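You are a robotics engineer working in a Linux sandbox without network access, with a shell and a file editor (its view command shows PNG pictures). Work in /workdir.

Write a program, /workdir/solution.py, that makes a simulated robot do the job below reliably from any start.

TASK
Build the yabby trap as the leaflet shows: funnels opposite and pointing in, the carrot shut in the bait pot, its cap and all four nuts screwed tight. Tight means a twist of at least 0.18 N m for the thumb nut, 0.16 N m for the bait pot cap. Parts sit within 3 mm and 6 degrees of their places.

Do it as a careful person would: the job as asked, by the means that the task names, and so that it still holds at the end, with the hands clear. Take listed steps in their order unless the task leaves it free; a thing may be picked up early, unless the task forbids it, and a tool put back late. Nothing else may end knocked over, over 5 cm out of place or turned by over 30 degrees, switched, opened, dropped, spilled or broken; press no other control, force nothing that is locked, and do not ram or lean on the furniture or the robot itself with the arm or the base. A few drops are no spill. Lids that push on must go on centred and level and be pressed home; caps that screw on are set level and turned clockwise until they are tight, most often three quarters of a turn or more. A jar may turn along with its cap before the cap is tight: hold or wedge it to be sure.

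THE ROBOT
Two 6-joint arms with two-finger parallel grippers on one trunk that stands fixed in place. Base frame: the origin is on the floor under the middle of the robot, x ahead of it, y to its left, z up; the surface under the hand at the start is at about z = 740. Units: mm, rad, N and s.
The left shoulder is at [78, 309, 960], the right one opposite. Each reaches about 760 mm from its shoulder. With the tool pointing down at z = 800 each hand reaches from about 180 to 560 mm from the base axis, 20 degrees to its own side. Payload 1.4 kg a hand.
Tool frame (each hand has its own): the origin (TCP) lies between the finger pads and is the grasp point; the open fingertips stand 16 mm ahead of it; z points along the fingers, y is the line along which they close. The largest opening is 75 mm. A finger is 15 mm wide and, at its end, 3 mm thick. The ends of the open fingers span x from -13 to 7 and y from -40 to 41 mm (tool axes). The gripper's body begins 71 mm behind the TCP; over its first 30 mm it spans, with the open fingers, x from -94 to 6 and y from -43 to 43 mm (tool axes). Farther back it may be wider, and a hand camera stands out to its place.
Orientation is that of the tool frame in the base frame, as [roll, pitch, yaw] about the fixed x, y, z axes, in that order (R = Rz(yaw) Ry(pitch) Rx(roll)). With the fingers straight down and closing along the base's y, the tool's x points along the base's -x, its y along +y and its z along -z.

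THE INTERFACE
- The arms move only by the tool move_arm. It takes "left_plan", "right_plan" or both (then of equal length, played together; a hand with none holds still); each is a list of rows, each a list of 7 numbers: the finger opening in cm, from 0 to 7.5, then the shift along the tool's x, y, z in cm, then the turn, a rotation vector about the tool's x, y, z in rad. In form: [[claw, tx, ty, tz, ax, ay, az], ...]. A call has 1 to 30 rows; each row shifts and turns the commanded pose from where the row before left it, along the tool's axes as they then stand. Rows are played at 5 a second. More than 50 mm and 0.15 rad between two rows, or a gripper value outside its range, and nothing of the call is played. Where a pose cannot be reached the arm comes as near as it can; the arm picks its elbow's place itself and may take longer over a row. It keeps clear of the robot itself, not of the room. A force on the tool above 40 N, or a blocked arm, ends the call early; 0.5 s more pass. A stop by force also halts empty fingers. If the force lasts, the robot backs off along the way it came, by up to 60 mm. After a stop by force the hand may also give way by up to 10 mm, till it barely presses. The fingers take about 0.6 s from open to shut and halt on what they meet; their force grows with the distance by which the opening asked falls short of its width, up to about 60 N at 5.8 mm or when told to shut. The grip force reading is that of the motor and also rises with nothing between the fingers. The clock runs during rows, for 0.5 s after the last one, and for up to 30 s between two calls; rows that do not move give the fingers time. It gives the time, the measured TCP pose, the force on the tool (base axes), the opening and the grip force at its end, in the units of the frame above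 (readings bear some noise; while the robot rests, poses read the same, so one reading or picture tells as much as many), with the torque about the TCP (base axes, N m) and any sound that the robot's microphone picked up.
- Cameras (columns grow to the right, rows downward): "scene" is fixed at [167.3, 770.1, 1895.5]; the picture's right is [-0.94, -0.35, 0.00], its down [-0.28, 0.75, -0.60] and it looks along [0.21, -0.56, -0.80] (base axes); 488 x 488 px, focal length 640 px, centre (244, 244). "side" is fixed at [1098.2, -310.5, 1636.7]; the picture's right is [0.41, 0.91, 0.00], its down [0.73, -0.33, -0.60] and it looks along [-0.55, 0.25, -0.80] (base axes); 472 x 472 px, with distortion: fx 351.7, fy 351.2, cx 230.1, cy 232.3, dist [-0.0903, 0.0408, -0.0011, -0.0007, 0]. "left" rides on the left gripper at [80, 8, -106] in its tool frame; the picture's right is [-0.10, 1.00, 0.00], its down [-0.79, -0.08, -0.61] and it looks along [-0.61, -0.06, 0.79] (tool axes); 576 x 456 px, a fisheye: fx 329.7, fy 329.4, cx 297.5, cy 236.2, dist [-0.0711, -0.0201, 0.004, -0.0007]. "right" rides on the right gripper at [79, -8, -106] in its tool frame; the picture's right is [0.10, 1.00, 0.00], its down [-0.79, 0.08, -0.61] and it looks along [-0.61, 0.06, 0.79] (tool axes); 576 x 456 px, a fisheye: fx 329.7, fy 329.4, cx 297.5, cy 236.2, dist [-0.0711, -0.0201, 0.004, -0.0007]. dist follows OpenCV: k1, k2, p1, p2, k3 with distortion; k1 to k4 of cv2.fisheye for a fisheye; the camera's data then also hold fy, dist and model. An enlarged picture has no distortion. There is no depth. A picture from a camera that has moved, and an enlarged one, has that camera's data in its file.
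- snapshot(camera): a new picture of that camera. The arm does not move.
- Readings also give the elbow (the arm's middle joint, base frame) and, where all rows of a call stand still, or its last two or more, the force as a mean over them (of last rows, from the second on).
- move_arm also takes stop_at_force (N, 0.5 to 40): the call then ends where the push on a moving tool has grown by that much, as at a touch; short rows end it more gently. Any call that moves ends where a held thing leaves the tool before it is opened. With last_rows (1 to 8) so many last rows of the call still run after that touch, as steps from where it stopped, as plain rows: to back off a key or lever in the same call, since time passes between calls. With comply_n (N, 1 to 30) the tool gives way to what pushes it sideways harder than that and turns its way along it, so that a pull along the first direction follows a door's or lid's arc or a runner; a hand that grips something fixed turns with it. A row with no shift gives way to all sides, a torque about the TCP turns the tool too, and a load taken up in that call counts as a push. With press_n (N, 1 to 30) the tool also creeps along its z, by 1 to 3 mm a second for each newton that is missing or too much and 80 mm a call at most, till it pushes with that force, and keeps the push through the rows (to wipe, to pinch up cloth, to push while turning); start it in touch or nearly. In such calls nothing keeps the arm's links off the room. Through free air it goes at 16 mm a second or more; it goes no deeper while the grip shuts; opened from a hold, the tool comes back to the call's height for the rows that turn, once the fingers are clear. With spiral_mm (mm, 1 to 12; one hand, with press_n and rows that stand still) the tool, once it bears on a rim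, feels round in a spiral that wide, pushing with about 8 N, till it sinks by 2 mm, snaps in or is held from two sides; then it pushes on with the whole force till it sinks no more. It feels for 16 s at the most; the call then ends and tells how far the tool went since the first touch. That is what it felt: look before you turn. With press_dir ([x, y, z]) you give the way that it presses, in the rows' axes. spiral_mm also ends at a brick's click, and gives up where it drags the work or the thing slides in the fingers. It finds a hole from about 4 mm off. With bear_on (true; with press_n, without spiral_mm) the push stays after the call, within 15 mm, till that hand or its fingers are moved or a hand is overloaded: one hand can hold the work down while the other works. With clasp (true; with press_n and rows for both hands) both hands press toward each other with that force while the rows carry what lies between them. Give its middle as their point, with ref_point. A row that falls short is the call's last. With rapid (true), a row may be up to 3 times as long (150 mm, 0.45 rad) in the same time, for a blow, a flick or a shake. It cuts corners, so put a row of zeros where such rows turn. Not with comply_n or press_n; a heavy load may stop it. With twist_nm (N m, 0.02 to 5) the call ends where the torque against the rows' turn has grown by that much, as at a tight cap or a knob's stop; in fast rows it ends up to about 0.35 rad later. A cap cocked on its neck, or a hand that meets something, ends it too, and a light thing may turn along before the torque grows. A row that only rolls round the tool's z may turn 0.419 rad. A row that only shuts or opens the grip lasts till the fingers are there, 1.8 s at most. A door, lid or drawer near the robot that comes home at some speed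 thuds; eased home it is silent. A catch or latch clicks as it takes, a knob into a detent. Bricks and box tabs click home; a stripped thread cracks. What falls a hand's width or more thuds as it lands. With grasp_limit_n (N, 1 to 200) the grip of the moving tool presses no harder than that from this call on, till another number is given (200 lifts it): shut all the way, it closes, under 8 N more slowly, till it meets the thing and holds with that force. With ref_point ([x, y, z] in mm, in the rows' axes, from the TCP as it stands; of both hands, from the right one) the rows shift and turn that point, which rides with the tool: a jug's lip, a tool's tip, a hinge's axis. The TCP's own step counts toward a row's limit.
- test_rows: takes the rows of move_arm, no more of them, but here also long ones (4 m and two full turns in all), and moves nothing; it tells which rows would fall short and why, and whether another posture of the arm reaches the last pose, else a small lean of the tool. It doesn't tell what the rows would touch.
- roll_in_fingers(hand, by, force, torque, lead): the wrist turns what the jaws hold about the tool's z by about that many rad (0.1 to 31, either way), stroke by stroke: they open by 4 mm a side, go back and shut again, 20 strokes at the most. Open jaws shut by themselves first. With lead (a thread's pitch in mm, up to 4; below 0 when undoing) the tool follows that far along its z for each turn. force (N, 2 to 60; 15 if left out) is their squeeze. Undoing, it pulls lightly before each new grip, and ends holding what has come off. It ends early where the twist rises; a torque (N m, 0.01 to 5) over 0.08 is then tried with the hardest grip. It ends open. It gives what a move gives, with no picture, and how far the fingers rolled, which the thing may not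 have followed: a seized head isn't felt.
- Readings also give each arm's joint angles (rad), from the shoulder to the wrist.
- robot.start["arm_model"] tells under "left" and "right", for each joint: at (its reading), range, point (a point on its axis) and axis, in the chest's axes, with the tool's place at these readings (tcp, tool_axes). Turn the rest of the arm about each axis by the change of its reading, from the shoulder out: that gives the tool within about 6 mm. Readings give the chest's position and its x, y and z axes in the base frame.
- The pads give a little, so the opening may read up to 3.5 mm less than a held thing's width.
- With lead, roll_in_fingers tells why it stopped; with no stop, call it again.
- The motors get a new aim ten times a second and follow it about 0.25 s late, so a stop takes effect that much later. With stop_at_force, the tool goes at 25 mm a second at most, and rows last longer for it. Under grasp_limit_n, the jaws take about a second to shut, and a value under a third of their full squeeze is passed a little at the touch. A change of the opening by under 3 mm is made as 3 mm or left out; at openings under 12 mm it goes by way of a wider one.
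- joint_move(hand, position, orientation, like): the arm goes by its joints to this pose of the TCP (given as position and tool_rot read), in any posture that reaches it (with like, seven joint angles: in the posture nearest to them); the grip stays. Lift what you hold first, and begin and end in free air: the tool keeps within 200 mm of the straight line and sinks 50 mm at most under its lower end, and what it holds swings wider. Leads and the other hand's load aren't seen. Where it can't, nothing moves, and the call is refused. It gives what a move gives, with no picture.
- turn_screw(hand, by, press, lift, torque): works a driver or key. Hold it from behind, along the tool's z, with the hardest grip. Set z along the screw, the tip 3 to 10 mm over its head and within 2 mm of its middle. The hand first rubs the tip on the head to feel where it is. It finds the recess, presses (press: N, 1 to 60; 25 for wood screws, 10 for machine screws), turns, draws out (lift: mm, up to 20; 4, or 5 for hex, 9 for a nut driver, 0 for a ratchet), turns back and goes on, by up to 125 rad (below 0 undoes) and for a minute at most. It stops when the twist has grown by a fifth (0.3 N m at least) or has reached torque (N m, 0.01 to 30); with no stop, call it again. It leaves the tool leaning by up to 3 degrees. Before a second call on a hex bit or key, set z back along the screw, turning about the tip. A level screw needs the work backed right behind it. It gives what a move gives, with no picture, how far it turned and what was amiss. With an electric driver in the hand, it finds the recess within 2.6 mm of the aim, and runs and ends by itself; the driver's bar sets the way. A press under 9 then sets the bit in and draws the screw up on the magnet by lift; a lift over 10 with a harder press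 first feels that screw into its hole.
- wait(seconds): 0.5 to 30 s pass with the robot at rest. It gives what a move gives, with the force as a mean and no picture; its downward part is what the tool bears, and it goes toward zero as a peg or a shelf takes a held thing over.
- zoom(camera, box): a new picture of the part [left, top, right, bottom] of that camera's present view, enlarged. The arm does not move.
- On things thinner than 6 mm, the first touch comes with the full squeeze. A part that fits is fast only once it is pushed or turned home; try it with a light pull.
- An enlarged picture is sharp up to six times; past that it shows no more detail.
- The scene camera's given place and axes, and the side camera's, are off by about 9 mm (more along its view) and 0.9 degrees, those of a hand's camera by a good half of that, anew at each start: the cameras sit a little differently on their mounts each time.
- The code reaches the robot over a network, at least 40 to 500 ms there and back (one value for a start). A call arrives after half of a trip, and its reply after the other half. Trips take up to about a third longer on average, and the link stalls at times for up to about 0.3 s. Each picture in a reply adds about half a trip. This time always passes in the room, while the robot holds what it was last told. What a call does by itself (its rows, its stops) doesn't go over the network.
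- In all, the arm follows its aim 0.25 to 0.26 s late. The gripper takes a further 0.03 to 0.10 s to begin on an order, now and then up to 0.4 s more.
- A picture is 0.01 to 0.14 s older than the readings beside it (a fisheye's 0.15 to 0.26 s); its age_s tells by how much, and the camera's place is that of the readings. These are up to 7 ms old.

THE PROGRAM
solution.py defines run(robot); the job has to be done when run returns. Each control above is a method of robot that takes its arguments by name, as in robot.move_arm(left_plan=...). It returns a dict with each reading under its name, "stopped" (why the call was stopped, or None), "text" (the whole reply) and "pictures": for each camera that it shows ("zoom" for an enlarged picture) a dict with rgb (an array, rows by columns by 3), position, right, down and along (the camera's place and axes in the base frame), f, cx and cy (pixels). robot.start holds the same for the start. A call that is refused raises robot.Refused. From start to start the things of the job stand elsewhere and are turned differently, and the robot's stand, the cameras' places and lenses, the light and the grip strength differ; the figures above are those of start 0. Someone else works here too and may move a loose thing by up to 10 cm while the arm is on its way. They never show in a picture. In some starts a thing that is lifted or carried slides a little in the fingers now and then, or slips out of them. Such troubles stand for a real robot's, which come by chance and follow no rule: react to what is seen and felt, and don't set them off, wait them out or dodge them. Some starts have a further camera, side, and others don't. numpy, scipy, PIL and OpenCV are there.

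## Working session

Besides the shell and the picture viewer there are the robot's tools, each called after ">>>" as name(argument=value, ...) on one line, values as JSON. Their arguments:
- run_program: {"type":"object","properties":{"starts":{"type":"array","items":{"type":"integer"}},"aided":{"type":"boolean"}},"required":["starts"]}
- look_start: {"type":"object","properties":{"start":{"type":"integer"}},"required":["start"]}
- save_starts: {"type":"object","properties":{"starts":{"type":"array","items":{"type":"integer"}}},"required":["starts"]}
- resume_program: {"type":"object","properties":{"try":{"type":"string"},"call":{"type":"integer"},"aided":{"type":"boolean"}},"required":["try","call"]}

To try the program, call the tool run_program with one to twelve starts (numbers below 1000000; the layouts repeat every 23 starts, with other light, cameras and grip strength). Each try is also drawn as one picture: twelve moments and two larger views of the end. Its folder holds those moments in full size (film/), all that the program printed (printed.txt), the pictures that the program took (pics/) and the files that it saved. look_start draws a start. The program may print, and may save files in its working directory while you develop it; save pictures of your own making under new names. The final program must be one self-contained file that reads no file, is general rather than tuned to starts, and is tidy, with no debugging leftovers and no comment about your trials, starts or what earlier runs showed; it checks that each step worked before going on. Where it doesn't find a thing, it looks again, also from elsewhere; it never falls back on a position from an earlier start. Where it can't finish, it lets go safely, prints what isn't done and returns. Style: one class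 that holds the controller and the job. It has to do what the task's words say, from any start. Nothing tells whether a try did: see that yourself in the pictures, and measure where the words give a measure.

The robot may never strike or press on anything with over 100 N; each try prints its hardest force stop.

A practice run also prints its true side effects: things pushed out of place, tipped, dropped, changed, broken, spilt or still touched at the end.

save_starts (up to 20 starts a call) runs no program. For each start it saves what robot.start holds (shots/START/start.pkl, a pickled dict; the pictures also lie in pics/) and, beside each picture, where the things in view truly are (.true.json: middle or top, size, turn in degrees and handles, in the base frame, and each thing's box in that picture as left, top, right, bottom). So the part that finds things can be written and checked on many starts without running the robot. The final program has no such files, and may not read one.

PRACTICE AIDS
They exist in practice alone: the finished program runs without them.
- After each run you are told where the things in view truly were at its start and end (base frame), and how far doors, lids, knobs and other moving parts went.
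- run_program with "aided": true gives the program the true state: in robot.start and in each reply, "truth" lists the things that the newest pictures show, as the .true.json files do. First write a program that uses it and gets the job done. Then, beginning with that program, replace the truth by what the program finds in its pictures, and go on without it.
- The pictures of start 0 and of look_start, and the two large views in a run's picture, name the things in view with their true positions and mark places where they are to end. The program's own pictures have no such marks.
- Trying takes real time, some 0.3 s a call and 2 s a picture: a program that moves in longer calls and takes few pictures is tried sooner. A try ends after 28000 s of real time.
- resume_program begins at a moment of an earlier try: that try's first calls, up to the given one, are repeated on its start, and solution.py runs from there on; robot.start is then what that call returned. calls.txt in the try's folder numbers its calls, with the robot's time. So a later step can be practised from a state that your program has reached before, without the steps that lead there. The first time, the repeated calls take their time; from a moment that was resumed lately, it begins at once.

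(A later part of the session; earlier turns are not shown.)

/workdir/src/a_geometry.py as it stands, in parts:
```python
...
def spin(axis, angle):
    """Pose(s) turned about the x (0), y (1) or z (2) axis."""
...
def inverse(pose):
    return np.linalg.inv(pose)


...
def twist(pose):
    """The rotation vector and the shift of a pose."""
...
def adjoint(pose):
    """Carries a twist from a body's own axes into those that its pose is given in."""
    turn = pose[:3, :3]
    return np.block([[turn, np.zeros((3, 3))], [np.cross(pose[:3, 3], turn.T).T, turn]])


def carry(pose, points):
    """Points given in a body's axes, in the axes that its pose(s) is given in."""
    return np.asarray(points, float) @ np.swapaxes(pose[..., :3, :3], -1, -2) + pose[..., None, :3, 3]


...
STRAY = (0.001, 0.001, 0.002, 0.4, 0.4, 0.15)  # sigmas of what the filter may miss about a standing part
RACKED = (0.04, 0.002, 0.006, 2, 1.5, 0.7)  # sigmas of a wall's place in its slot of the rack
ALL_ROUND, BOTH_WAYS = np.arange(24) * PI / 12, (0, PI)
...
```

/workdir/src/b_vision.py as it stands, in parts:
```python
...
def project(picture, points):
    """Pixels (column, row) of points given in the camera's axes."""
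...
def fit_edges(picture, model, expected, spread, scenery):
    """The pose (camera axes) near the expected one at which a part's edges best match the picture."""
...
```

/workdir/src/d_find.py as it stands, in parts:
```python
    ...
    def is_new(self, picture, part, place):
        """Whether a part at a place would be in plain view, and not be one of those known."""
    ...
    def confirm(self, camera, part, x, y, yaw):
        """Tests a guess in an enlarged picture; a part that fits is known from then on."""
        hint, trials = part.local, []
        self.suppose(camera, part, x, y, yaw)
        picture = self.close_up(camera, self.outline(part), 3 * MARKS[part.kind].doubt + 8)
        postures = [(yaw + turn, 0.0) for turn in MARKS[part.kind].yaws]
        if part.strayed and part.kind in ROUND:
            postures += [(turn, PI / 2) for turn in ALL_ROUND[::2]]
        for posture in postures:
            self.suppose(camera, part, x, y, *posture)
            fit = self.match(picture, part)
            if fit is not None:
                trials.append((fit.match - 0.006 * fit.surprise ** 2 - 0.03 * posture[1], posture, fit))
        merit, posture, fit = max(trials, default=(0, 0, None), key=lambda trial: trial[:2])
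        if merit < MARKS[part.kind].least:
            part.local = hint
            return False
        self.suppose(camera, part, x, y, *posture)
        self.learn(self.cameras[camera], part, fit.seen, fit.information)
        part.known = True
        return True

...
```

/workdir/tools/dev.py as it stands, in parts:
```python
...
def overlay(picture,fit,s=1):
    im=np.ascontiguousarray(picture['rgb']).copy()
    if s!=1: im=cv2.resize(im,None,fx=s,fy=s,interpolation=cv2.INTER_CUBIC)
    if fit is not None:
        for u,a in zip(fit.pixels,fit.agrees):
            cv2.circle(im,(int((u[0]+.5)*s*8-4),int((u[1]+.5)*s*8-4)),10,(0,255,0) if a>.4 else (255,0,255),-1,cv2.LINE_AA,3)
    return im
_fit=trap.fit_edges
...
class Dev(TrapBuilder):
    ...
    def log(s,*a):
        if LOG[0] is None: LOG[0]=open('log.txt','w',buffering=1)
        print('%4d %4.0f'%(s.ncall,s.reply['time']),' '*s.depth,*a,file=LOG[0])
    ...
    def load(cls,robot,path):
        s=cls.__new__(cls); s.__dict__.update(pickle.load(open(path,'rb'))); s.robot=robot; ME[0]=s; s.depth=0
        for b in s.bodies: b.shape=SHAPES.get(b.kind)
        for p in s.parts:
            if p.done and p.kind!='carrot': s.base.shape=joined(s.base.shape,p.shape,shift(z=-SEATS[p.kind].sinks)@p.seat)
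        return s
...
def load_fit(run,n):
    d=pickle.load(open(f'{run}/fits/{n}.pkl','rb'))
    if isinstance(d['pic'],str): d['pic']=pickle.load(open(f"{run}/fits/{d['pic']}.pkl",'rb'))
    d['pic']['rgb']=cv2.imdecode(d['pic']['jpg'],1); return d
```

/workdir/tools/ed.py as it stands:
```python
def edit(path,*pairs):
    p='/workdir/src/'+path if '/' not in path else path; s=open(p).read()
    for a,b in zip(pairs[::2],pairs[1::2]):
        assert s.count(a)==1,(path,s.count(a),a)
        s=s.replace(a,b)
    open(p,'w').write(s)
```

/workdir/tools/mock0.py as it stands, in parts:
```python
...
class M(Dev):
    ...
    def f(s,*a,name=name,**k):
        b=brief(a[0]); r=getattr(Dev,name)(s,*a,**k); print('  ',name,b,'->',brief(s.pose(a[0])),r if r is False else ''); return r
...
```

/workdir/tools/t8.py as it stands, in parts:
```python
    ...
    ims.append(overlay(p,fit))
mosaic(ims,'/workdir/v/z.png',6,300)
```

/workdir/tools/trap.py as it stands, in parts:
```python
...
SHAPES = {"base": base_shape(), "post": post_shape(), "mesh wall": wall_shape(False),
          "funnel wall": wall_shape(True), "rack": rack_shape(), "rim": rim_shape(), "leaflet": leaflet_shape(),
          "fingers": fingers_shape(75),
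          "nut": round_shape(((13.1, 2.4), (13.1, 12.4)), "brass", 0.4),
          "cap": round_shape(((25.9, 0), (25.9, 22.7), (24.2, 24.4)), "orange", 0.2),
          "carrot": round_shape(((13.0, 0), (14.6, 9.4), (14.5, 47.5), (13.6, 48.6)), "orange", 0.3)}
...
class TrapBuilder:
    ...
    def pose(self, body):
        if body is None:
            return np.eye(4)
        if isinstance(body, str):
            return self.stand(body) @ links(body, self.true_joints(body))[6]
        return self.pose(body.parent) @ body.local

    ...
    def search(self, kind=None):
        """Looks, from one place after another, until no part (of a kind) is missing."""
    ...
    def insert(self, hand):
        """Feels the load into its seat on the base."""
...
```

```bash
cd /workdir; cat > /tmp/u6.py <<'E'
import sys,glob,re; sys.path.insert(0,'/workdir/tools')
from mock0 import *
S={}
for run in sorted(glob.glob('/workdir/runs/039_*')):
    L=open(run+'/log.txt').read().split('\n')
    for i,l in enumerate(L):
        g=re.search(r'> height_over_seat ([a-z ]+)@',l)
        if g:
            kind=g[1]; fs=[]
            for m in L[i+1:]:
                if '< height_over_seat' in m: break
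                h=re.search(r'fit (\d+) \w+ %s match (\S+)'%kind,m)
                if h: fs.append(int(h[1]))
            o=[]
            for k in fs[:6]:
                d=load_fit(run,k); f=trap._fit(d) if 0 else trap.fit_edges(d['pic'],SHAPES[kind],d['expected'],d['spread'],d['scenery'])
                if f is not None: o.append('%.2f/%.2f'%(f.match,f.level_match)+('(%d)'%k if min(f.match,f.level_match)<.5 else ''))
            S.setdefault(kind,[]).append(run[-3:]+':'+','.join(o)+'=%s'%m.split('height_over_seat')[1].strip()[:5])
for k,v in S.items(): print(k,' '.join(v))
E
python3 /tmp/u6.py
```

```text
cap 315:0.80/0.78=0.87 316:0.81/0.78=0.58 317:0.82/0.79=1.24 318:0.79/0.75=0.88 319:0.74/0.71=1.11 320:0.79/0.78=0.47 322:0.81/0.77=0.93 323:0.76/0.72=1.17 324:0.75/0.71=0.80 325:0.77/0.73=1.21 326:0.71/0.68=0.99
post 315:0.95/0.92=0.15 315:0.83/0.90=0.42 315:0.84/0.45(337)=0.53 315:0.86/0.84=0.46 316:0.92/0.88=0.12 316:0.84/0.79=0.39 316:0.87/0.71=0.29 316:0.82/0.36(380)=0.70 317:0.94/0.91=0.26 317:0.78/0.84,0.85/0.84=3.74 317:0.85/0.81=-0.24 317:0.88/0.54=0.33 317:0.84/0.87=0.03 318:0.82/0.87=0.49 318:0.83/0.42(242)=0.24 318:0.82/0.87=0.88 318:0.77/0.85=0.65 319:0.89/0.92=-0.01 319:0.77/0.29(424),0.70/0.23(426),0.70/0.23(427),0.78/0.44(428),0.74/0.09(430)=7.60 319:0.89/0.92=0.16 319:0.92/0.91=0.15 319:0.79/0.85=0.23 320:0.95/0.91=-0.03 320:0.64/0.79,0.64/0.81,0.66/0.89,0.65/0.81,0.64/0.80,0.66/0.81=1.68 320:0.84/0.46(595)=0.25 320:0.82/0.46(690)=0.28 322:0.76/0.86=0.41 322:0.91/0.89=0.13 322:0.85/0.47(297)=0.33 322:0.83/0.81=-0.25 323:0.89/0.86=-0.12 323:0.76/0.54=0.22 323:0.42/0.32(390),0.43/0.31(391),0.63/0.45(392),0.27/0.28(398),0.46/0.31(399),0.44/0.28(400)=3.15 323:0.89/0.88=1.11 324:0.84/0.92=-0.18 324:0.96/0.92=-0.37 324:0.85/0.80=0.16 324:0.86/0.45(318)=-0.03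 325:0.92/0.86=0.19 325:0.34/0.24(452),0.49/0.30(453),0.50/0.20(454),0.21/0.32(460),0.48/0.31(461),0.46/0.27(462)=3.51 325:0.77/0.25(658)=1.66 325:0.35/0.22(905),0.30/0.17(906),0.36/0.25(907),0.21/0.19(915),0.28/0.25(916),0.28/0.16(917)=SETBA 326:0.91/0.84=0.37 326:0.45/0.34(263),0.45/0.34(264),0.52/0.38(265),0.42/0.25(271),0.58/0.34(272),0.56/0.27(273)=2.97 326:0.79/0.30(301)=0.52
mesh wall 315:0.86/0.84=1.62 315:0.96/0.93=-1.61 316:0.94/0.92,0.90/0.88,0.89/0.87=1.72 316:0.91/0.88=-0.99 317:0.84/0.82=1.59 317:0.96/0.92=-1.12 318:0.87/0.84,0.89/0.88,0.73/0.72=3.18 318:0.94/0.90=-1.13 319:0.88/0.83=-2.01 319:0.97/0.95=-0.17 320:0.77/0.74,0.80/0.79,0.69/0.66,0.73/0.70,0.72/0.69=2.99 320:0.86/0.83=-1.58 322:0.92/0.90=1.54 322:0.91/0.87=-1.23 323:0.82/0.79=0.36 323:0.89/0.86=-1.83 324:0.70/0.69,0.79/0.75,0.70/0.67,0.87/0.86,0.82/0.80=0.78 324:0.85/0.84=-0.26
funnel wall 315:0.90/0.86=-0.30 315:0.69/0.68,0.70/0.69,0.49/0.47(547)=-0.13 316:0.77/0.76=0.75 316:0.59/0.57,0.59/0.57,0.60/0.58=-0.71 317:0.95/0.94=-1.21 317:0.80/0.78=0.12 318:0.91/0.89=-0.45 318:0.41/0.40(537),0.42/0.40(538),0.58/0.61,0.71/0.63,0.68/0.60,0.72/0.66=1.50 319:0.98/0.97=-0.43 319:0.89/0.87=-0.22 320:0.93/0.89=-1.70 320:0.75/0.72=-0.59 322:0.69/0.66,0.79/0.77,0.74/0.72=0.05 322:0.80/0.78=0.33 323:0.60/0.57,0.66/0.63,0.66/0.63=1.92 323:0.75/0.74=0.22 324:0.92/0.89=-1.32 324:0.50/0.49(535),0.52/0.50,0.73/0.72=0.20
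rim 315:0.66/0.65,0.66/0.66,0.67/0.66=0.45 316:0.83/0.83=0.66 317:0.81/0.81=0.66 318:0.78/0.78=0.38 319:0.89/0.89=0.70 320:0.85/0.84=0.61 322:0.72/0.71=0.87 323:0.82/0.82=0.55 324:0.69/0.69,0.70/0.70,0.71/0.71=0.39
nut 315:0.82/0.77=-0.49 315:0.67/0.61,0.58/0.56,0.60/0.57=0.24 315:0.73/0.70=-0.46 315:0.78/0.72=-0.56 316:0.88/0.86=0.09 316:0.81/0.79=-3.37 316:0.73/0.69=-0.28 317:0.74/0.72=-1.19 317:0.80/0.82=-1.07 317:0.83/0.81=-0.28 317:0.67/0.66,0.71/0.69,0.71/0.70=0.22 318:0.90/0.86=-1.62 318:0.69/0.64=-0.22 318:0.82/0.81=-1.12 318:0.79/0.75=-1.12 319:0.85/0.84=-1.60 319:0.76/0.75=-0.24 319:0.78/0.76,0.81/0.77,0.83/0.78=-0.06 319:0.73/0.74=-0.69 320:0.74/0.72=-1.57 320:0.48/0.46(1103),0.55/0.48(1104),0.55/0.48(1105)=-0.62 320:0.79/0.80=-0.86 320:0.66/0.61,0.76/0.70,0.77/0.70=-0.77 322:0.70/0.71=-0.15 322:0.82/0.81=0.33 322:0.80/0.80=-0.46 322:0.86/0.85=-1.07 323:0.79/0.74=0.33 323:0.80/0.81=-0.41 323:0.78/0.77=-1.27 323:0.75/0.73=0.05 324:0.75/0.75=0.28 324:0.86/0.86=-3.16 324:0.80/0.80=-0.95 324:0.84/0.80=-1.96
```

```bash
cd /workdir; cat > /tmp/u7.py <<'E'
import sys; sys.path.insert(0,'/workdir/tools')
from dev import *
ims=[]
for a in sys.argv[3:]:
    r,n=a.split(':'); import glob; run=glob.glob('/workdir/runs/*start'+r)[-1] if '_' not in r else '/workdir/runs/'+r
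    d=load_fit(run,n); f=d['fit']; im=overlay(d['pic'],f,2)
    if f is not None:
        lo,hi=f.pixels.min(0)*2,f.pixels.max(0)*2; side=int(max(hi-lo)*1.25+30); c=(lo+hi)/2
        M=np.array([[1,0,side/2-c[0]],[0,1,side/2-c[1]]]); im=cv2.warpAffine(im,M,(side,side))
    S=int(sys.argv[2]); im=cv2.resize(im,(S,S),interpolation=cv2.INTER_AREA); cv2.putText(im,a+(' %.2f'%f.match if f else ''),(5,18),0,.55,(255,255,0),2); ims.append(im)
c=int(sys.argv[1])
while len(ims)%c: ims.append(ims[0]*0)
cv2.imwrite('/workdir/v/z.png',np.vstack([np.hstack(ims[i:i+c]) for i in range(0,len(ims),c)])[...,::-1])
E
python3 /tmp/u7.py 4 380 315:337 316:380 319:424 319:428 326:301 326:263 326:272 323:390 323:392 323:399 325:452 325:461
```

```text
(no output)
```

View /workdir/v/z.png

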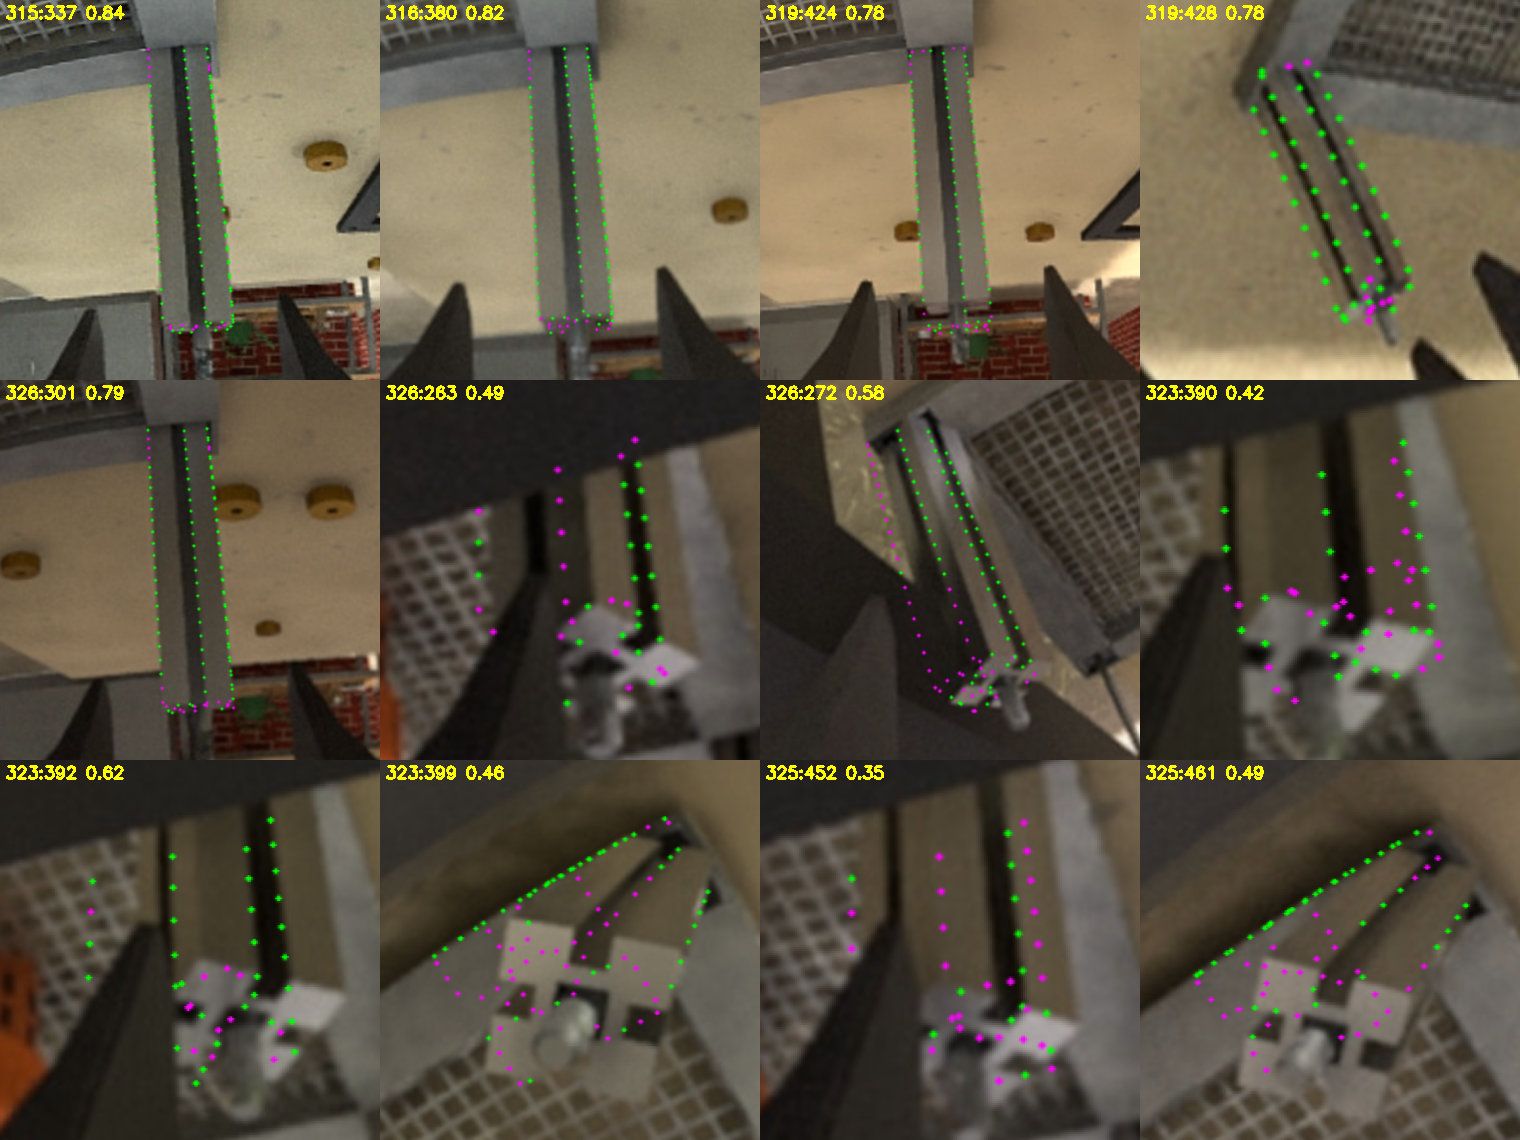

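```bash
cd /workdir; cat > /tmp/u8.py <<'E'
import sys,glob; sys.path.insert(0,'/workdir/tools')
from dev import *
for a in '315:337 316:380 319:424 319:428 326:301 326:263 326:272 323:390 323:399 325:452 325:461 325:905 325:915'.split():
    r,n=a.split(':'); d=load_fit(glob.glob('/workdir/runs/039*start'+r)[-1],n); o=[]
    for yaw,sg in ((0,.03),(0,.12),(0,.36),(.5,.26),(-.5,.26)):
        sp=d['spread']+np.diag([0,0,sg**2,0,0,0]); e=d['expected']@spin(2,yaw)
        A=adjoint(spin(2,-yaw)); f=trap.fit_edges(d['pic'],SHAPES['post'],e,A@sp@A.T,d['scenery'])
        t=twist(inverse(d['expected'])@f.pose); o.append('%.2f/%.2f y%3.0f z%4.1f s%.1f'%(f.match,f.level_match,np.degrees(t[2]),t[5],f.surprise))
    print(a,' | '.join(o))
E
python3 /tmp/u8.py
```

```text
315:337 0.83/0.40 y  1 z 0.5 s0.7 | 0.84/0.47 y  1 z 0.5 s0.6 | 0.84/0.46 y  1 z 0.5 s0.6 | 0.81/0.40 y  1 z 0.9 s2.0 | 0.75/0.40 y -2 z 0.2 s2.3
316:380 0.81/0.34 y  1 z 0.6 s0.8 | 0.82/0.36 y  1 z 0.6 s0.7 | 0.81/0.34 y  1 z 0.6 s0.6 | 0.83/0.38 y  1 z 0.5 s2.0 | 0.71/0.15 y  0 z 4.0 s2.4
319:424 0.77/0.29 y  1 z-4.0 s1.4 | 0.80/0.60 y  1 z 0.1 s0.4 | 0.85/0.61 y -0 z 4.3 s1.5 | 0.84/0.65 y  2 z 5.8 s2.8 | 0.83/0.48 y  0 z 2.4 s2.1
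319:428 0.78/0.44 y  0 z-1.6 s1.7 | 0.77/0.43 y -0 z-1.5 s1.7 | 0.80/0.47 y  0 z-1.6 s1.7 | 0.68/0.49 y 44 z-0.8 s2.5 | 0.81/0.45 y -1 z-1.4 s2.4
326:301 0.79/0.26 y  2 z 0.4 s1.2 | 0.79/0.25 y  3 z 1.4 s0.9 | 0.79/0.32 y  2 z 0.4 s0.6 | 0.74/0.17 y  2 z-1.0 s1.9 | 0.77/0.27 y -5 z 2.1 s3.1
326:263 0.57/0.43 y -8 z 2.6 s3.6 | 0.54/0.36 y -9 z-0.9 s1.4 | 0.79/0.88 y 29 z 5.0 s2.4 | 0.81/0.88 y 29 z 5.1 s1.9 | 0.72/0.72 y-61 z 5.5 s3.0
326:272 0.58/0.34 y -0 z 0.1 s4.1 | 0.69/0.36 y-15 z-0.1 s3.7 | 0.70/0.67 y 28 z 1.1 s2.1 | 0.73/0.72 y 28 z 1.2 s1.7 | 0.71/0.66 y-62 z 1.1 s2.7
323:390 0.36/0.34 y  1 z 4.2 s3.0 | 0.47/0.36 y -0 z 1.2 s4.3 | 0.49/0.32 y-41 z-2.0 s2.3 | 0.89/0.84 y 48 z 5.0 s2.3 | 0.89/0.82 y-42 z 5.3 s2.1
323:399 0.46/0.27 y  1 z 3.1 s3.9 | 0.44/0.29 y  0 z-4.7 s3.9 | 0.71/0.82 y-42 z 6.5 s3.1 | 0.76/0.85 y 48 z 6.9 s2.7 | 0.76/0.84 y-42 z 6.7 s2.4
325:452 0.49/0.34 y-10 z-4.9 s5.0 | 0.56/0.46 y-11 z 5.6 s3.1 | 0.49/0.33 y-11 z-0.7 s1.9 | 0.87/0.82 y 41 z 5.5 s2.5 | 0.87/0.85 y-48 z 5.6 s2.7
325:461 0.45/0.29 y -0 z 2.3 s5.4 | 0.38/0.26 y 12 z 0.8 s3.3 | 0.35/0.38 y-43 z 1.6 s2.7 | 0.69/0.88 y 41 z 5.3 s2.0 | 0.71/0.88 y-48 z 5.8 s2.4
325:905 0.34/0.20 y  1 z 3.7 s2.6 | 0.39/0.18 y  4 z 0.4 s1.4 | 0.26/0.15 y-11 z-2.2 s1.9 | 0.39/0.17 y 18 z-1.1 s3.0 | 0.53/0.37 y-48 z 6.7 s3.6
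325:915 0.28/0.26 y  2 z 3.2 s2.1 | 0.29/0.27 y  2 z 3.9 s2.3 | 0.29/0.21 y-52 z 3.0 s2.9 | 0.31/0.20 y 39 z 1.9 s1.3 | 0.33/0.20 y-52 z 3.0 s2.1
```

```bash
cd /workdir; grep -l "left the tool\|slipped\|thud" runs/*/log.txt runs/*/printed.txt 2>/dev/null | tr '\n' ' '; echo; for f in $(grep -l "left the tool\|slipped" runs/*/log.txt); do echo "== $f"; grep -n -m2 -B3 -A2 "left the tool" $f | cut -c1-210; done | head -70; ls runs | wc -l; ls runs | sed 's/.*start//' | sort -n | uniq | tr '\n' ' '
```

```text
runs/034_start304/log.txt runs/035_start309/log.txt runs/035_start313/log.txt runs/026_start19/printed.txt runs/034_start304/printed.txt runs/035_start309/printed.txt runs/035_start313/printed.txt 
== runs/034_start304/log.txt
253-  73  111      grip 0 r tcp [354.7 -51.7 759. ] lag [ 5 16  1 -5  0  7] F [1.0, -0.4, 1.6] T [0.02, 0.01, 0.01] gap 23.0 50.9
254-  74  112     > put_down right P(340 -180 740 y-23 t0)
255-  74  112      > go right P(341 -180 794 y-158 t0) P(341 -180 759 y-158 t0)
256:  75  114       STOPPED move_arm stopped in row 7 (right hand): the held thing left the tool; the commanded pose is now the measured one
257:  75  114       TEXT heard: thud stopped in row 7 (right hand): the held thing left the tool; the commanded pose is now the measured one
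258-  75  114       > lose nut@316,-109 slipped out of the fingers
259-  75  114       < lose the nut slipped out of the fingers 
== runs/035_start309/log.txt
148-  54   98      grip 0 l tcp [362.7   3.6 759.2] lag [ 1 14 -7  0 -2  0] F [1.2, -1.0, 1.4] T [0.02, 0.02, -0.01] gap 24.8 56.4
149-  55  100     > put_down left P(340 220 740 y46 t0)
150-  55  100      > go left P(342 220 795 y-179 t0) P(342 220 760 y-179 t0)
151:  56  102       STOPPED move_arm stopped in row 6 (left hand): the held thing left the tool; the commanded pose is now the measured one
152-  56  102       > lose nut@377,65 slipped out of the fingers
153-  56  102       < lose the nut slipped out of the fingers 
== runs/035_start313/log.txt
1183- 493  852   < fetch rim@731,-275 
1184- 493  852   > insert right
1185- 493  852    > go right P(312 18 950 y173 t41) P(312 18 925 y173 t41) P(312 18 905 y173 t41)
1186: 494  854     STOPPED move_arm stopped in row 5 (right hand): the held thing left the tool; the commanded pose is now the measured one
1187- 494  854     > lose rim@709,-187 slipped out of the fingers
1188- 494  854     < lose the rim slipped out of the fingers 
--
1819- 874 1767     fit 868 right nut match 0.85 n 45 surprise 1.1 stout -0.4 move [-0.  -0.1 -0.   0.6  0.3  0.1]
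1820- 877 1770     fit 869 right nut match 0.84 n 45 surprise 0.6 stout -0.4 move [ 0.   0.  -0.  -0.1  0.  -0.1]
1821- 880 1774     grip 0 r tcp [ 310.8 -346.2  759.5] lag [  4  11   1 -31  -1   8] F [-2.1, -0.4, 5.6] T [0.03, 0.03, -0.03] gap 23.4 50.2
1822: 881 1776    STOPPED move_arm stopped in row 5 (right hand): the held thing left the tool; the commanded pose is now the measured one
1823- 881 1776    > lose nut@318,-348 slipped out of the fingers
1824- 881 1776    < lose the nut slipped out of the fingers 
82
0 1 2 3 4 5 6 7 8 9 10 11 19 22 230 231 235 241 299 300 301 302 303 304 305 306 307 308 309 310 311 312 313 314 315 316 317 318 319 320 321 322 323 324 325 326 
```

```bash
cd /workdir; for r in 026_start19 034_start304 035_start309 035_start313; do echo "== $r"; cut -c1-160 runs/$r/printed.txt | tail -12; done; for r in 034_start304 035_start309 035_start313; do echo == $r; grep -A45 "< lose the nut slipped" runs/$r/log.txt | grep "confirm\|nut match\|take\|turn_over" | head -12 | cut -c1-170; done
```

```text
== 026_start19
  TRUTH nut [419, -103, 878] yaw -96 tilt 0 z [871, 884] -belief [ 14.2 -15.1  -0.9] (yaw 151.0 tilt 5.7)
more q6 -1.708 #419 r t 789 tcp [406.  -90.3 891.5] lag [ -30   -7    9    0   53 -233] F [-4.0, -2.2, -0.9] T [0.0, -0.03, -0.03] gap 0.0 39.5
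  TRUTH nut [419, -103, 878] yaw -96 tilt 0 z [871, 884] -belief [ 14.4 -14.5  -0.8] (yaw 149.5 tilt 5.7)
more q6 -1.676 #421 r t 790 tcp [405.9 -89.9 891.5] lag [ -31  -15   22   -7   55 -266] F [-4.4, -2.5, -0.4] T [-0.03, -0.08, 0.02] gap 0.0 39.2
  TRUTH nut [419, -103, 878] yaw -96 tilt 0 z [871, 884] -belief [ 14.5 -15.   -0.7] (yaw 147.7 tilt 5.7)
more q6 -1.650 #423 r t 792 tcp [406.1 -89.8 892. ] lag [ -31  -17   27   -7   56 -292] F [-4.9, -3.8, -1.8] T [-0.02, -0.05, -0.01] gap 0.0 39.5
  TRUTH nut [419, -103, 878] yaw -96 tilt 0 z [871, 884] -belief [ 14.3 -15.1  -1.2] (yaw 146.2 tilt 5.8)
more q6 -1.618 #425 r t 793 tcp [406.  -89.9 892. ] lag [ -32  -22   34  -10   55 -323] F [-1.6, -1.7, 0.3] T [0.05, 0.06, 0.02] gap 0.0 39.4
  TRUTH nut [419, -103, 878] yaw -96 tilt 0 z [871, 884] -belief [ 14.3 -15.1  -1.3] (yaw 144.4 tilt 5.8)
more q6 -1.584 #427 r t 795 tcp [406.5 -89.9 892. ] lag [ -30  -30   46  -15   54 -357] F [-5.0, -3.1, -0.3] T [0.01, -0.04, -0.01] gap 0.0 39.6
  TRUTH nut [419, -103, 878] yaw -96 tilt 0 z [871, 884] -belief [ 13.8 -15.   -1.3] (yaw 142.5 tilt 5.7)
  TRUTH base [308, 10, 811] yaw 180 tilt 0 z [740, 882] -belief [ 1.3 -3.4  0. ] (yaw 179.9 tilt 0.0)
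== 034_start304
Setback: the nut slipped out of the fingers.
Setback: the nut is nowhere to be seen.
Setback: the nut is nowhere to be seen.
Setback: the nut is nowhere to be seen.
Setback: the nut is nowhere to be seen.
Setback: the nut is nowhere to be seen.
Stopped because the nut is nowhere to be seen. Not done: rim, cap, carrot, nut, nut, nut, nut, post, post, post, post, mesh wall, mesh wall, funnel wall, funnel
317 calls 560 s; cpu 40
== 035_start309
Setback: the nut slipped out of the fingers.
Setback: the post stands 6 mm too high.
Setback: the post stands 6 mm too high.
Setback: the post stands 6 mm too high.
Setback: the post stands 6 mm too high.
Setback: the post stands 6 mm too high.
Setback: the post stands 6 mm too high.
Setback: the post stands 6 mm too high.
Setback: the post stands 6 mm too high.
Stopped because the post stands 6 mm too high. Not done: rim, nut, nut, nut, nut, post, post, post, post, mesh wall, mesh wall, funnel wall, funnel wall.
218 calls 378 s; cpu 28
== 035_start313
Setback: the rim slipped out of the fingers.
Setback: the nut slipped out of the fingers.
The trap is built.
995 calls 2057 s; cpu 88
== 034_start304
== 035_start309
  59  106     > confirm scene nut@377,65 393.00 83.00 0.00
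  60  106      fit 81 scene nut match 0.89 n 35 surprise 1.2 stout -0.1 move [-0.  -0.  -0.   3.8  4.  -0. ]
  60  106      fit 82 scene nut match 0.41 n 21 surprise 1.7 stout -1.4 move [ 6.4 -0.   0.   0.   4.6  2. ] LOW
  60  106      fit 83 scene nut match 0.36 n 31 surprise 1.2 stout -0.6 move [-6.7  0.   0.   0.   0.2  4. ] LOW
  60  106      fit 84 scene nut match 0.78 n 34 surprise 2.6 stout -0.0 move [-32.7  -0.    0.    0.1  -5.6   5.8]
  60  106      fit 85 scene nut match 0.85 n 35 surprise 1.3 stout 0.0 move [-6.6 -0.  -0.   0.  -4.7  3.3]
  60  106      fit 86 scene nut match 0.82 n 34 surprise 1.9 stout 0.1 move [21.8  0.   0.  -0.  -2.4  1.5]
  60  106      fit 87 scene nut match 0.38 n 33 surprise 1.6 stout 0.7 move [11.1  0.   0.  -0.1 -4.  -0.8] LOW
  60  106      fit 88 scene nut match 0.32 n 31 surprise 1.4 stout -0.8 move [12.3 -0.  -0.   0.  -3.   0.7] LOW
  60  106      fit 89 scene nut match 0.52 n 22 surprise 1.4 stout -0.7 move [-6.3  0.  -0.   0.  -1.8 -4.7]
  60  106      fit 90 scene nut match 0.52 n 25 surprise 1.6 stout 0.1 move [-17.1   0.   -0.    0.   -0.4  -4.2]
  60  106      fit 91 scene nut match 0.88 n 23 surprise 1.4 stout 0.4 move [-5.5  0.   0.   0.   3.1 -4.2]
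== 035_start313
 884 1781     > confirm side nut@318,-348 315.00 -350.50 0.00
 885 1781      fit 871 side nut match 0.92 n 21 surprise 1.1 stout -0.7 move [ 0.  -0.   0.   2.8  3.2 -0. ]
 885 1781      fit 872 side nut match 0.54 n 13 surprise 2.2 stout -1.1 move [22.5  0.  -0.  -0.   4.8  4.2]
 885 1781      fit 873 side nut match 0.51 n 19 surprise 1.6 stout -0.6 move [-12.2  -0.   -0.    0.    0.2   5.6]
 885 1781      fit 874 side nut match 0.64 n 21 surprise 1.8 stout -0.7 move [-19.9  -0.   -0.    0.   -3.8   3.8]
 885 1781      fit 875 side nut match 0.90 n 21 surprise 1.5 stout -1.3 move [-0.2  0.  -0.   0.  -2.8  2.5]
 885 1781      fit 876 side nut match 0.74 n 21 surprise 1.4 stout -0.6 move [15.6  0.   0.  -0.  -1.4  0.8]
 885 1781      fit 877 side nut match 0.54 n 21 surprise 1.4 stout -0.0 move [16.8 -0.   0.  -0.  -1.6 -1. ]
 885 1781      fit 878 side nut match 0.49 n 20 surprise 2.5 stout -1.1 move [32.6 -0.   0.  -0.   0.9 -1.7]
 885 1781      fit 879 side nut match 0.57 n 14 surprise 1.6 stout -1.3 move [-9.   0.   0.   0.  -1.9 -2.7]
 885 1781      fit 880 side nut match 0.57 n 16 surprise 0.9 stout -0.5 move [-3.9  0.   0.   0.   1.  -2.8]
 885 1781      fit 881 side nut match 0.87 n 15 surprise 1.1 stout -0.6 move [-2.8 -0.   0.   0.   2.4 -3.8]
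```

```bash
cd /workdir; python3 - <<'E'
import sys; sys.path.insert(0,'tools')
from ed import edit
edit('a_geometry.py','''RACKED = (''','''ON_ROD = (0.004, 0.004, 0.26, 0.5, 0.5, 3.5)  # sigmas of a post that may not be in its socket
RACKED = (''')
edit('d_find.py','''            if fit is not None:
                trials.append((fit.match - 0.006 * fit.surprise ** 2 - 0.03 * posture[1], posture, fit))
        merit, posture, fit = max(trials, default=(0, 0, None), key=lambda trial: trial[:2])
        if merit < MARKS[part.kind].least:
''','''            if fit is not None and self.is_new(None, part, self.pose(self.cameras[camera]) @ fit.pose):
                trials.append((proof(fit, part.kind) - 0.03 * posture[1], posture, fit))
        merit, posture, fit = max(trials, default=(0, 0, None), key=lambda trial: trial[:2])
        if merit < MARKS[part.kind].least:
''') if 0 else None
E
sed -n 1,12p src/d_find.py >/dev/null; grep -n "is not where it was" runs/039_start323/log.txt | head; grep -B12 -m1 "mesh wall is not where" runs/039_start323/log.txt | cut -c1-200;  grep -h "is not where" runs/039*/printed.txt | sort | uniq -c
```

```text
894: 346  558     > lose mesh wall@499,346 is not where it was
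895: 346  558     < lose the mesh wall is not where it was 
896: 346  558    < take SETBACK the mesh wall is not where it was
897: 346  558   < fetch SETBACK the mesh wall is not where it was
898: 346  558  < mount SETBACK the mesh wall is not where it was
1729: 657 1070     > lose mesh wall@499,291 is not where it was
1730: 657 1070     < lose the mesh wall is not where it was 
1731: 657 1070    < take SETBACK the mesh wall is not where it was
1732: 657 1070   < fetch SETBACK the mesh wall is not where it was
1733: 657 1070  < mount SETBACK the mesh wall is not where it was
 340  546     fit 444 scene nut match 0.99 n 14 surprise 1.2 stout -0.6 move [-0.  -0.   0.  -0.2  0.8 -0. ]
 340  546     fit 445 side nut match 0.99 n 13 surprise 0.8 stout -0.5 move [-0.  -0.  -0.1 -0.9 -0.4  0.6]
 340  546     fit 446 scene nut match 0.96 n 14 surprise 1.5 stout -0.2 move [-0.   0.   0.   0.   1.  -0.2]
 340  546     fit 447 side nut match 0.99 n 13 surprise 1.1 stout -0.1 move [ 0.   0.  -0.1 -2.   1.  -1.5]
 340  546     > search
 340  546    > take mesh wall@498,345 choice(left tilt 20 at [ -2.1   0.  104.8] goal P(195 27 756 y-89 t0) cost 0.76)
 340  546     > go left P(476 338 909 y-179 t20) P(486 340 881 y-179 t20) P(497 341 853 y-179 t20) P(497 341 898 y-179 t20)
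 343  554     fit 448 left mesh wall match 0.81 n 124 surprise 2.7 stout -2.4 move [-1.2  0.   0.4  0.5  0.6 -0.1]
 346  558     fit 449 left mesh wall match 0.41 n 90 surprise 1.0 stout -0.2 move [-0.   0.1 -0.1 -0.2  0.2 -0.6] LOW
 346  558     fit 450 left mesh wall match 0.41 n 90 surprise 0.6 stout -0.2 move [-0.   0.1 -0.1 -0.5  0.3 -0.6] LOW
 346  558     fit 451 left mesh wall match 0.57 n 67 surprise 2.7 stout -2.6 move [-0.4  0.1 -0.2  1.  -1.1 -0.2]
 346  558     > lose mesh wall@499,346 is not where it was
 346  558     < lose the mesh wall is not where it was 
      2 Setback: the mesh wall is not where it was.
      3 Setback: the nut is not where it was.
      3 Setback: the post is not where it was.
```

```bash
cd /workdir; python3 /tmp/u7.py 3 500 039_start323:448 039_start323:449 039_start323:451; for r in runs/039*; do grep -B4 "> lose \(nut\|post\).*is not where" $r/log.txt | cut -c1-170 | sed "s/^/${r: -3} /"; done | grep -v "^... --" | head -40
```

```text
315  855 1595     > go right P(591 -559 803 y150 t44) P(609 -570 781 y150 t44) P(627 -580 759 y150 t44) P(627 -580 794 y150 t44)
315  858 1602     fit 859 right nut none
315  858 1602     fit 860 right nut none
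315  858 1602     fit 861 right nut none
315  858 1602     > lose nut@631,-582 is not where it was
317   68  107      > go left P(382 118 819 y105 t0) P(382 118 789 y105 t0) P(382 118 759 y105 t0) P(382 118 794 y105 t0)
317   70  119      fit 135 left nut none
317   70  119      fit 136 left nut none
317   70  119      fit 137 left nut match 0.00 n 47 surprise 0.0 stout 0.0 move [ 0. -0. -0.  0.  0.  0.] LOW
317   70  119      > lose nut@381,119 is not where it was
320  314  486     fit 496 right post match 0.56 n 227 surprise 1.7 stout 0.5 move [ 0.2  0.1 -0.   2.9 13.9 -2.2]
320  316  489     fit 497 right post match 0.24 n 189 surprise 0.8 stout 0.1 move [ 0.   0.   0.1  0.2  0.2 -0.4] LOW
320  316  489     fit 498 right post match 0.30 n 190 surprise 1.8 stout -0.1 move [ 0.   0.1  0.1  2.7  0.3 -0.4] LOW
320  316  489     fit 499 right post match 0.36 n 191 surprise 2.8 stout 0.6 move [-0.5 -0.7  0.7 10.2 -4.9  1.3] LOW
320  316  489     > lose post@307,-683 is not where it was
321   83  139      fit 140 right nut match 0.82 n 48 surprise 0.9 stout -0.7 move [ 0.  -0.  -0.   0.5  0.1  0.1]
321   86  143      fit 141 right nut none
321   86  143      fit 142 right nut none
321   86  143      fit 143 right nut none
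321   86  143      > lose nut@476,43 is not where it was
325  316  535      < rest True 
325  318  538     fit 467 left post match 0.42 n 116 surprise 2.7 stout 1.2 move [-0.1  0.   1.4 -1.6 -1.  -0.2] LOW
325  318  538     fit 468 left post match 0.47 n 117 surprise 3.1 stout 1.1 move [-0.1 -0.1  1.4 -4.1 -1.1 -1. ]
325  318  538     fit 469 left post match 0.58 n 130 surprise 3.6 stout 1.5 move [-0.  -0.1  4.   8.9  5.3 -2.3]
325  318  538     > lose post@198,139 is not where it was
325  923 1484     > go left P(454 108 895 y133 t30) P(464 97 869 y133 t30) P(474 86 843 y133 t30) P(474 86 873 y133 t30)
325  925 1498     fit 1355 left post match 0.29 n 171 surprise 3.7 stout 1.8 move [-0.2 -0.1  0.4  1.9 -2.3  1.5] LOW
325  925 1498     fit 1356 left post match 0.31 n 169 surprise 3.5 stout 1.8 move [-0.  -0.1  1.1  2.  -2.3  1.4] LOW
325  925 1498     fit 1357 left post match 0.12 n 117 surprise 2.5 stout 0.0 move [  0.1  -0.5  -0.2 -11.3  -1.    0.3] LOW
325  925 1498     > lose post@476,83 is not where it was
```

View /workdir/v/z.png

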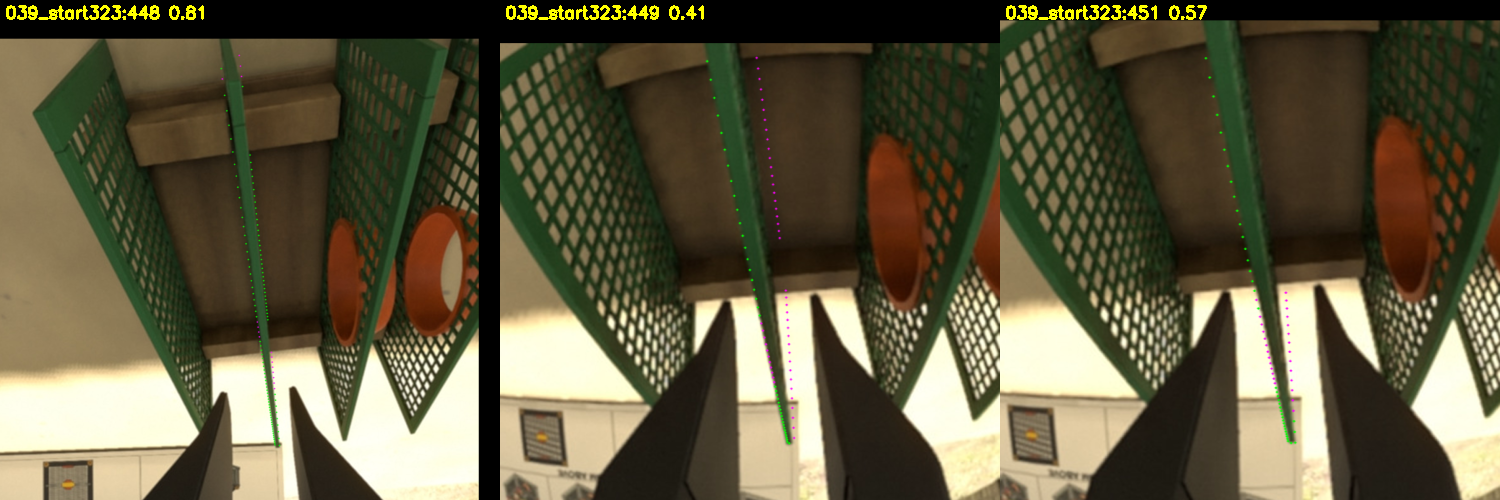

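```bash
cd /workdir; L=runs/039_start315/log.txt; grep -n "> mount\|> insert" $L | head -5; awk '/> mount carrot/{f=1} /> mount post/{exit} f' $L | grep "fit.*base\|> mount\|> insert\|> release" | cut -c1-100 | head -24
```

```text
296: 117  172  > mount carrot
330: 126  189   > insert right
360: 139  209  > mount cap
392: 147  220   > insert right
444: 179  295  > mount post
 117  172  > mount carrot
 119  172     fit 167 scene base match 0.86 n 63 surprise 1.5 stout -0.2 move [-0.  -0.   0.1 -1.1 -
 119  172     fit 168 side base match 0.79 n 96 surprise 0.9 stout 0.5 move [-0.   0.   0.1 -0.  -1.
 126  189   > insert right
 129  199     fit 193 right base match 0.79 n 344 surprise 1.6 stout -0.2 move [ 0.1 -0.1  0.  -0.  
 130  199     fit 195 right base match 0.93 n 272 surprise 2.8 stout -0.5 move [ 0.1 -0.1 -0.  -0.2 
 132  200     fit 197 right base match 0.78 n 356 surprise 2.2 stout -0.2 move [ 0.  -0.   0.   0.4 
 133  200     fit 201 right base match 0.93 n 264 surprise 2.3 stout -0.4 move [ 0.  -0.  -0.  -0.2 
 136  205   > release right
 139  209  > mount cap
 141  209     fit 203 scene base match 0.83 n 89 surprise 1.1 stout -0.3 move [-0.  -0.   0.1 -0.9 -
 141  209     fit 204 side base match 0.80 n 103 surprise 0.9 stout 0.5 move [-0.   0.   0.2  0.2 -0
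 147  220   > insert right
 150  230     fit 227 right base match 0.83 n 278 surprise 1.1 stout -0.2 move [ 0.1  0.   0.   0.4 
 151  230     fit 231 right base match 0.87 n 290 surprise 2.1 stout -0.8 move [ 0.   0.1 -0.  -0.1 
 153  232     fit 233 right base match 0.85 n 272 surprise 0.7 stout -0.2 move [-0.   0.  -0.  -0.2 
 154  232     fit 237 right base match 0.85 n 202 surprise 2.2 stout -1.1 move [ 0.   0.  -0.  -0.2 
 162  258    fit 239 right base match 0.77 n 267 surprise 2.6 stout -0.2 move [-0.  -0.  -0.3  2.  -
 169  276    fit 241 right base match 0.79 n 268 surprise 1.0 stout -0.2 move [-0.  -0.  -0.1  0.5 -
 175  292    > release right
 179  295    fit 243 right base match 0.82 n 329 surprise 2.0 stout -0.3 move [-0.   0.   0.2 -0.8  
```

```bash
cd /workdir; cat > /tmp/u9.py <<'E'
import sys,glob; sys.path.insert(0,'/workdir/tools')
from dev import *
ims=[]
for a in sys.argv[1:]:
    r,n=a.split(':'); d=load_fit('/workdir/runs/039_start'+r,n); pic=d['pic']
    P=project(pic,carry(d['fit'].pose,np.array([[x,y,z] for x in(-35,35) for y in(-35,35) for z in(0,70)])))
    lo,hi=P.min(0),P.max(0); side=max(hi-lo); c=(lo+hi)/2; k=300/side
    ims.append(cv2.warpAffine(pic['rgb'],np.array([[k,0,150-k*c[0]],[0,k,150-k*c[1]]]),(300,300),flags=cv2.INTER_CUBIC))
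cv2.imwrite('/workdir/v/z.png',np.hstack(ims)[...,::-1])
E
python3 /tmp/u9.py 315:193 315:227 315:231 315:168 315:204; grep -h -i "carrot" shots/0/pics/000_scene.true.json | head -3 | cut -c1-100; python3 - <<'E'
import json
for t in json.load(open('/workdir/shots/0/pics/000_scene.true.json'))['things']:
    if 'carrot' in t['name'] or 'cap' in t['name'] or 'nut' in t['name']: print(t)
E
```

```text
{"time_s": 0.0, "things": [{"name": "yabby trap base", "centre": [588.0, -44.0, 811.0], "size": [254
{'name': 'carrot chunk', 'centre': [399.0, -448.0, 764.0], 'size': [30.0, 30.0, 49.0], 'yaw': 129.0, 'tilt': 0, 'foot_top_z': [740.0, 789.0], 'box': [317, 113, 329, 122]}
{'name': 'thumb nut', 'centre': [566.0, -226.0, 746.0], 'size': [26.0, 26.0, 13.0], 'yaw': -148.0, 'tilt': 0, 'foot_top_z': [740.0, 753.0], 'box': [225, 167, 236, 178]}
{'name': 'thumb nut', 'centre': [497.0, -278.0, 746.0], 'size': [26.0, 26.0, 13.0], 'yaw': -42.0, 'tilt': 0, 'foot_top_z': [740.0, 753.0], 'box': [259, 159, 270, 170]}
{'name': 'thumb nut', 'centre': [361.0, 4.0, 746.0], 'size': [26.0, 26.0, 13.0], 'yaw': -156.0, 'tilt': 0, 'foot_top_z': [740.0, 753.0], 'box': [276, 263, 289, 275]}
{'name': 'thumb nut', 'centre': [508.0, -442.0, 746.0], 'size': [26.0, 26.0, 13.0], 'yaw': -153.0, 'tilt': 0, 'foot_top_z': [740.0, 753.0], 'box': [275, 116, 286, 126]}
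{'name': 'bait pot cap', 'centre': [364.0, -307.0, 752.0], 'size': [52.0, 52.0, 25.0], 'yaw': -96.0, 'tilt': 0, 'foot_top_z': [740.0, 765.0], 'box': [309, 158, 331, 180]}
```

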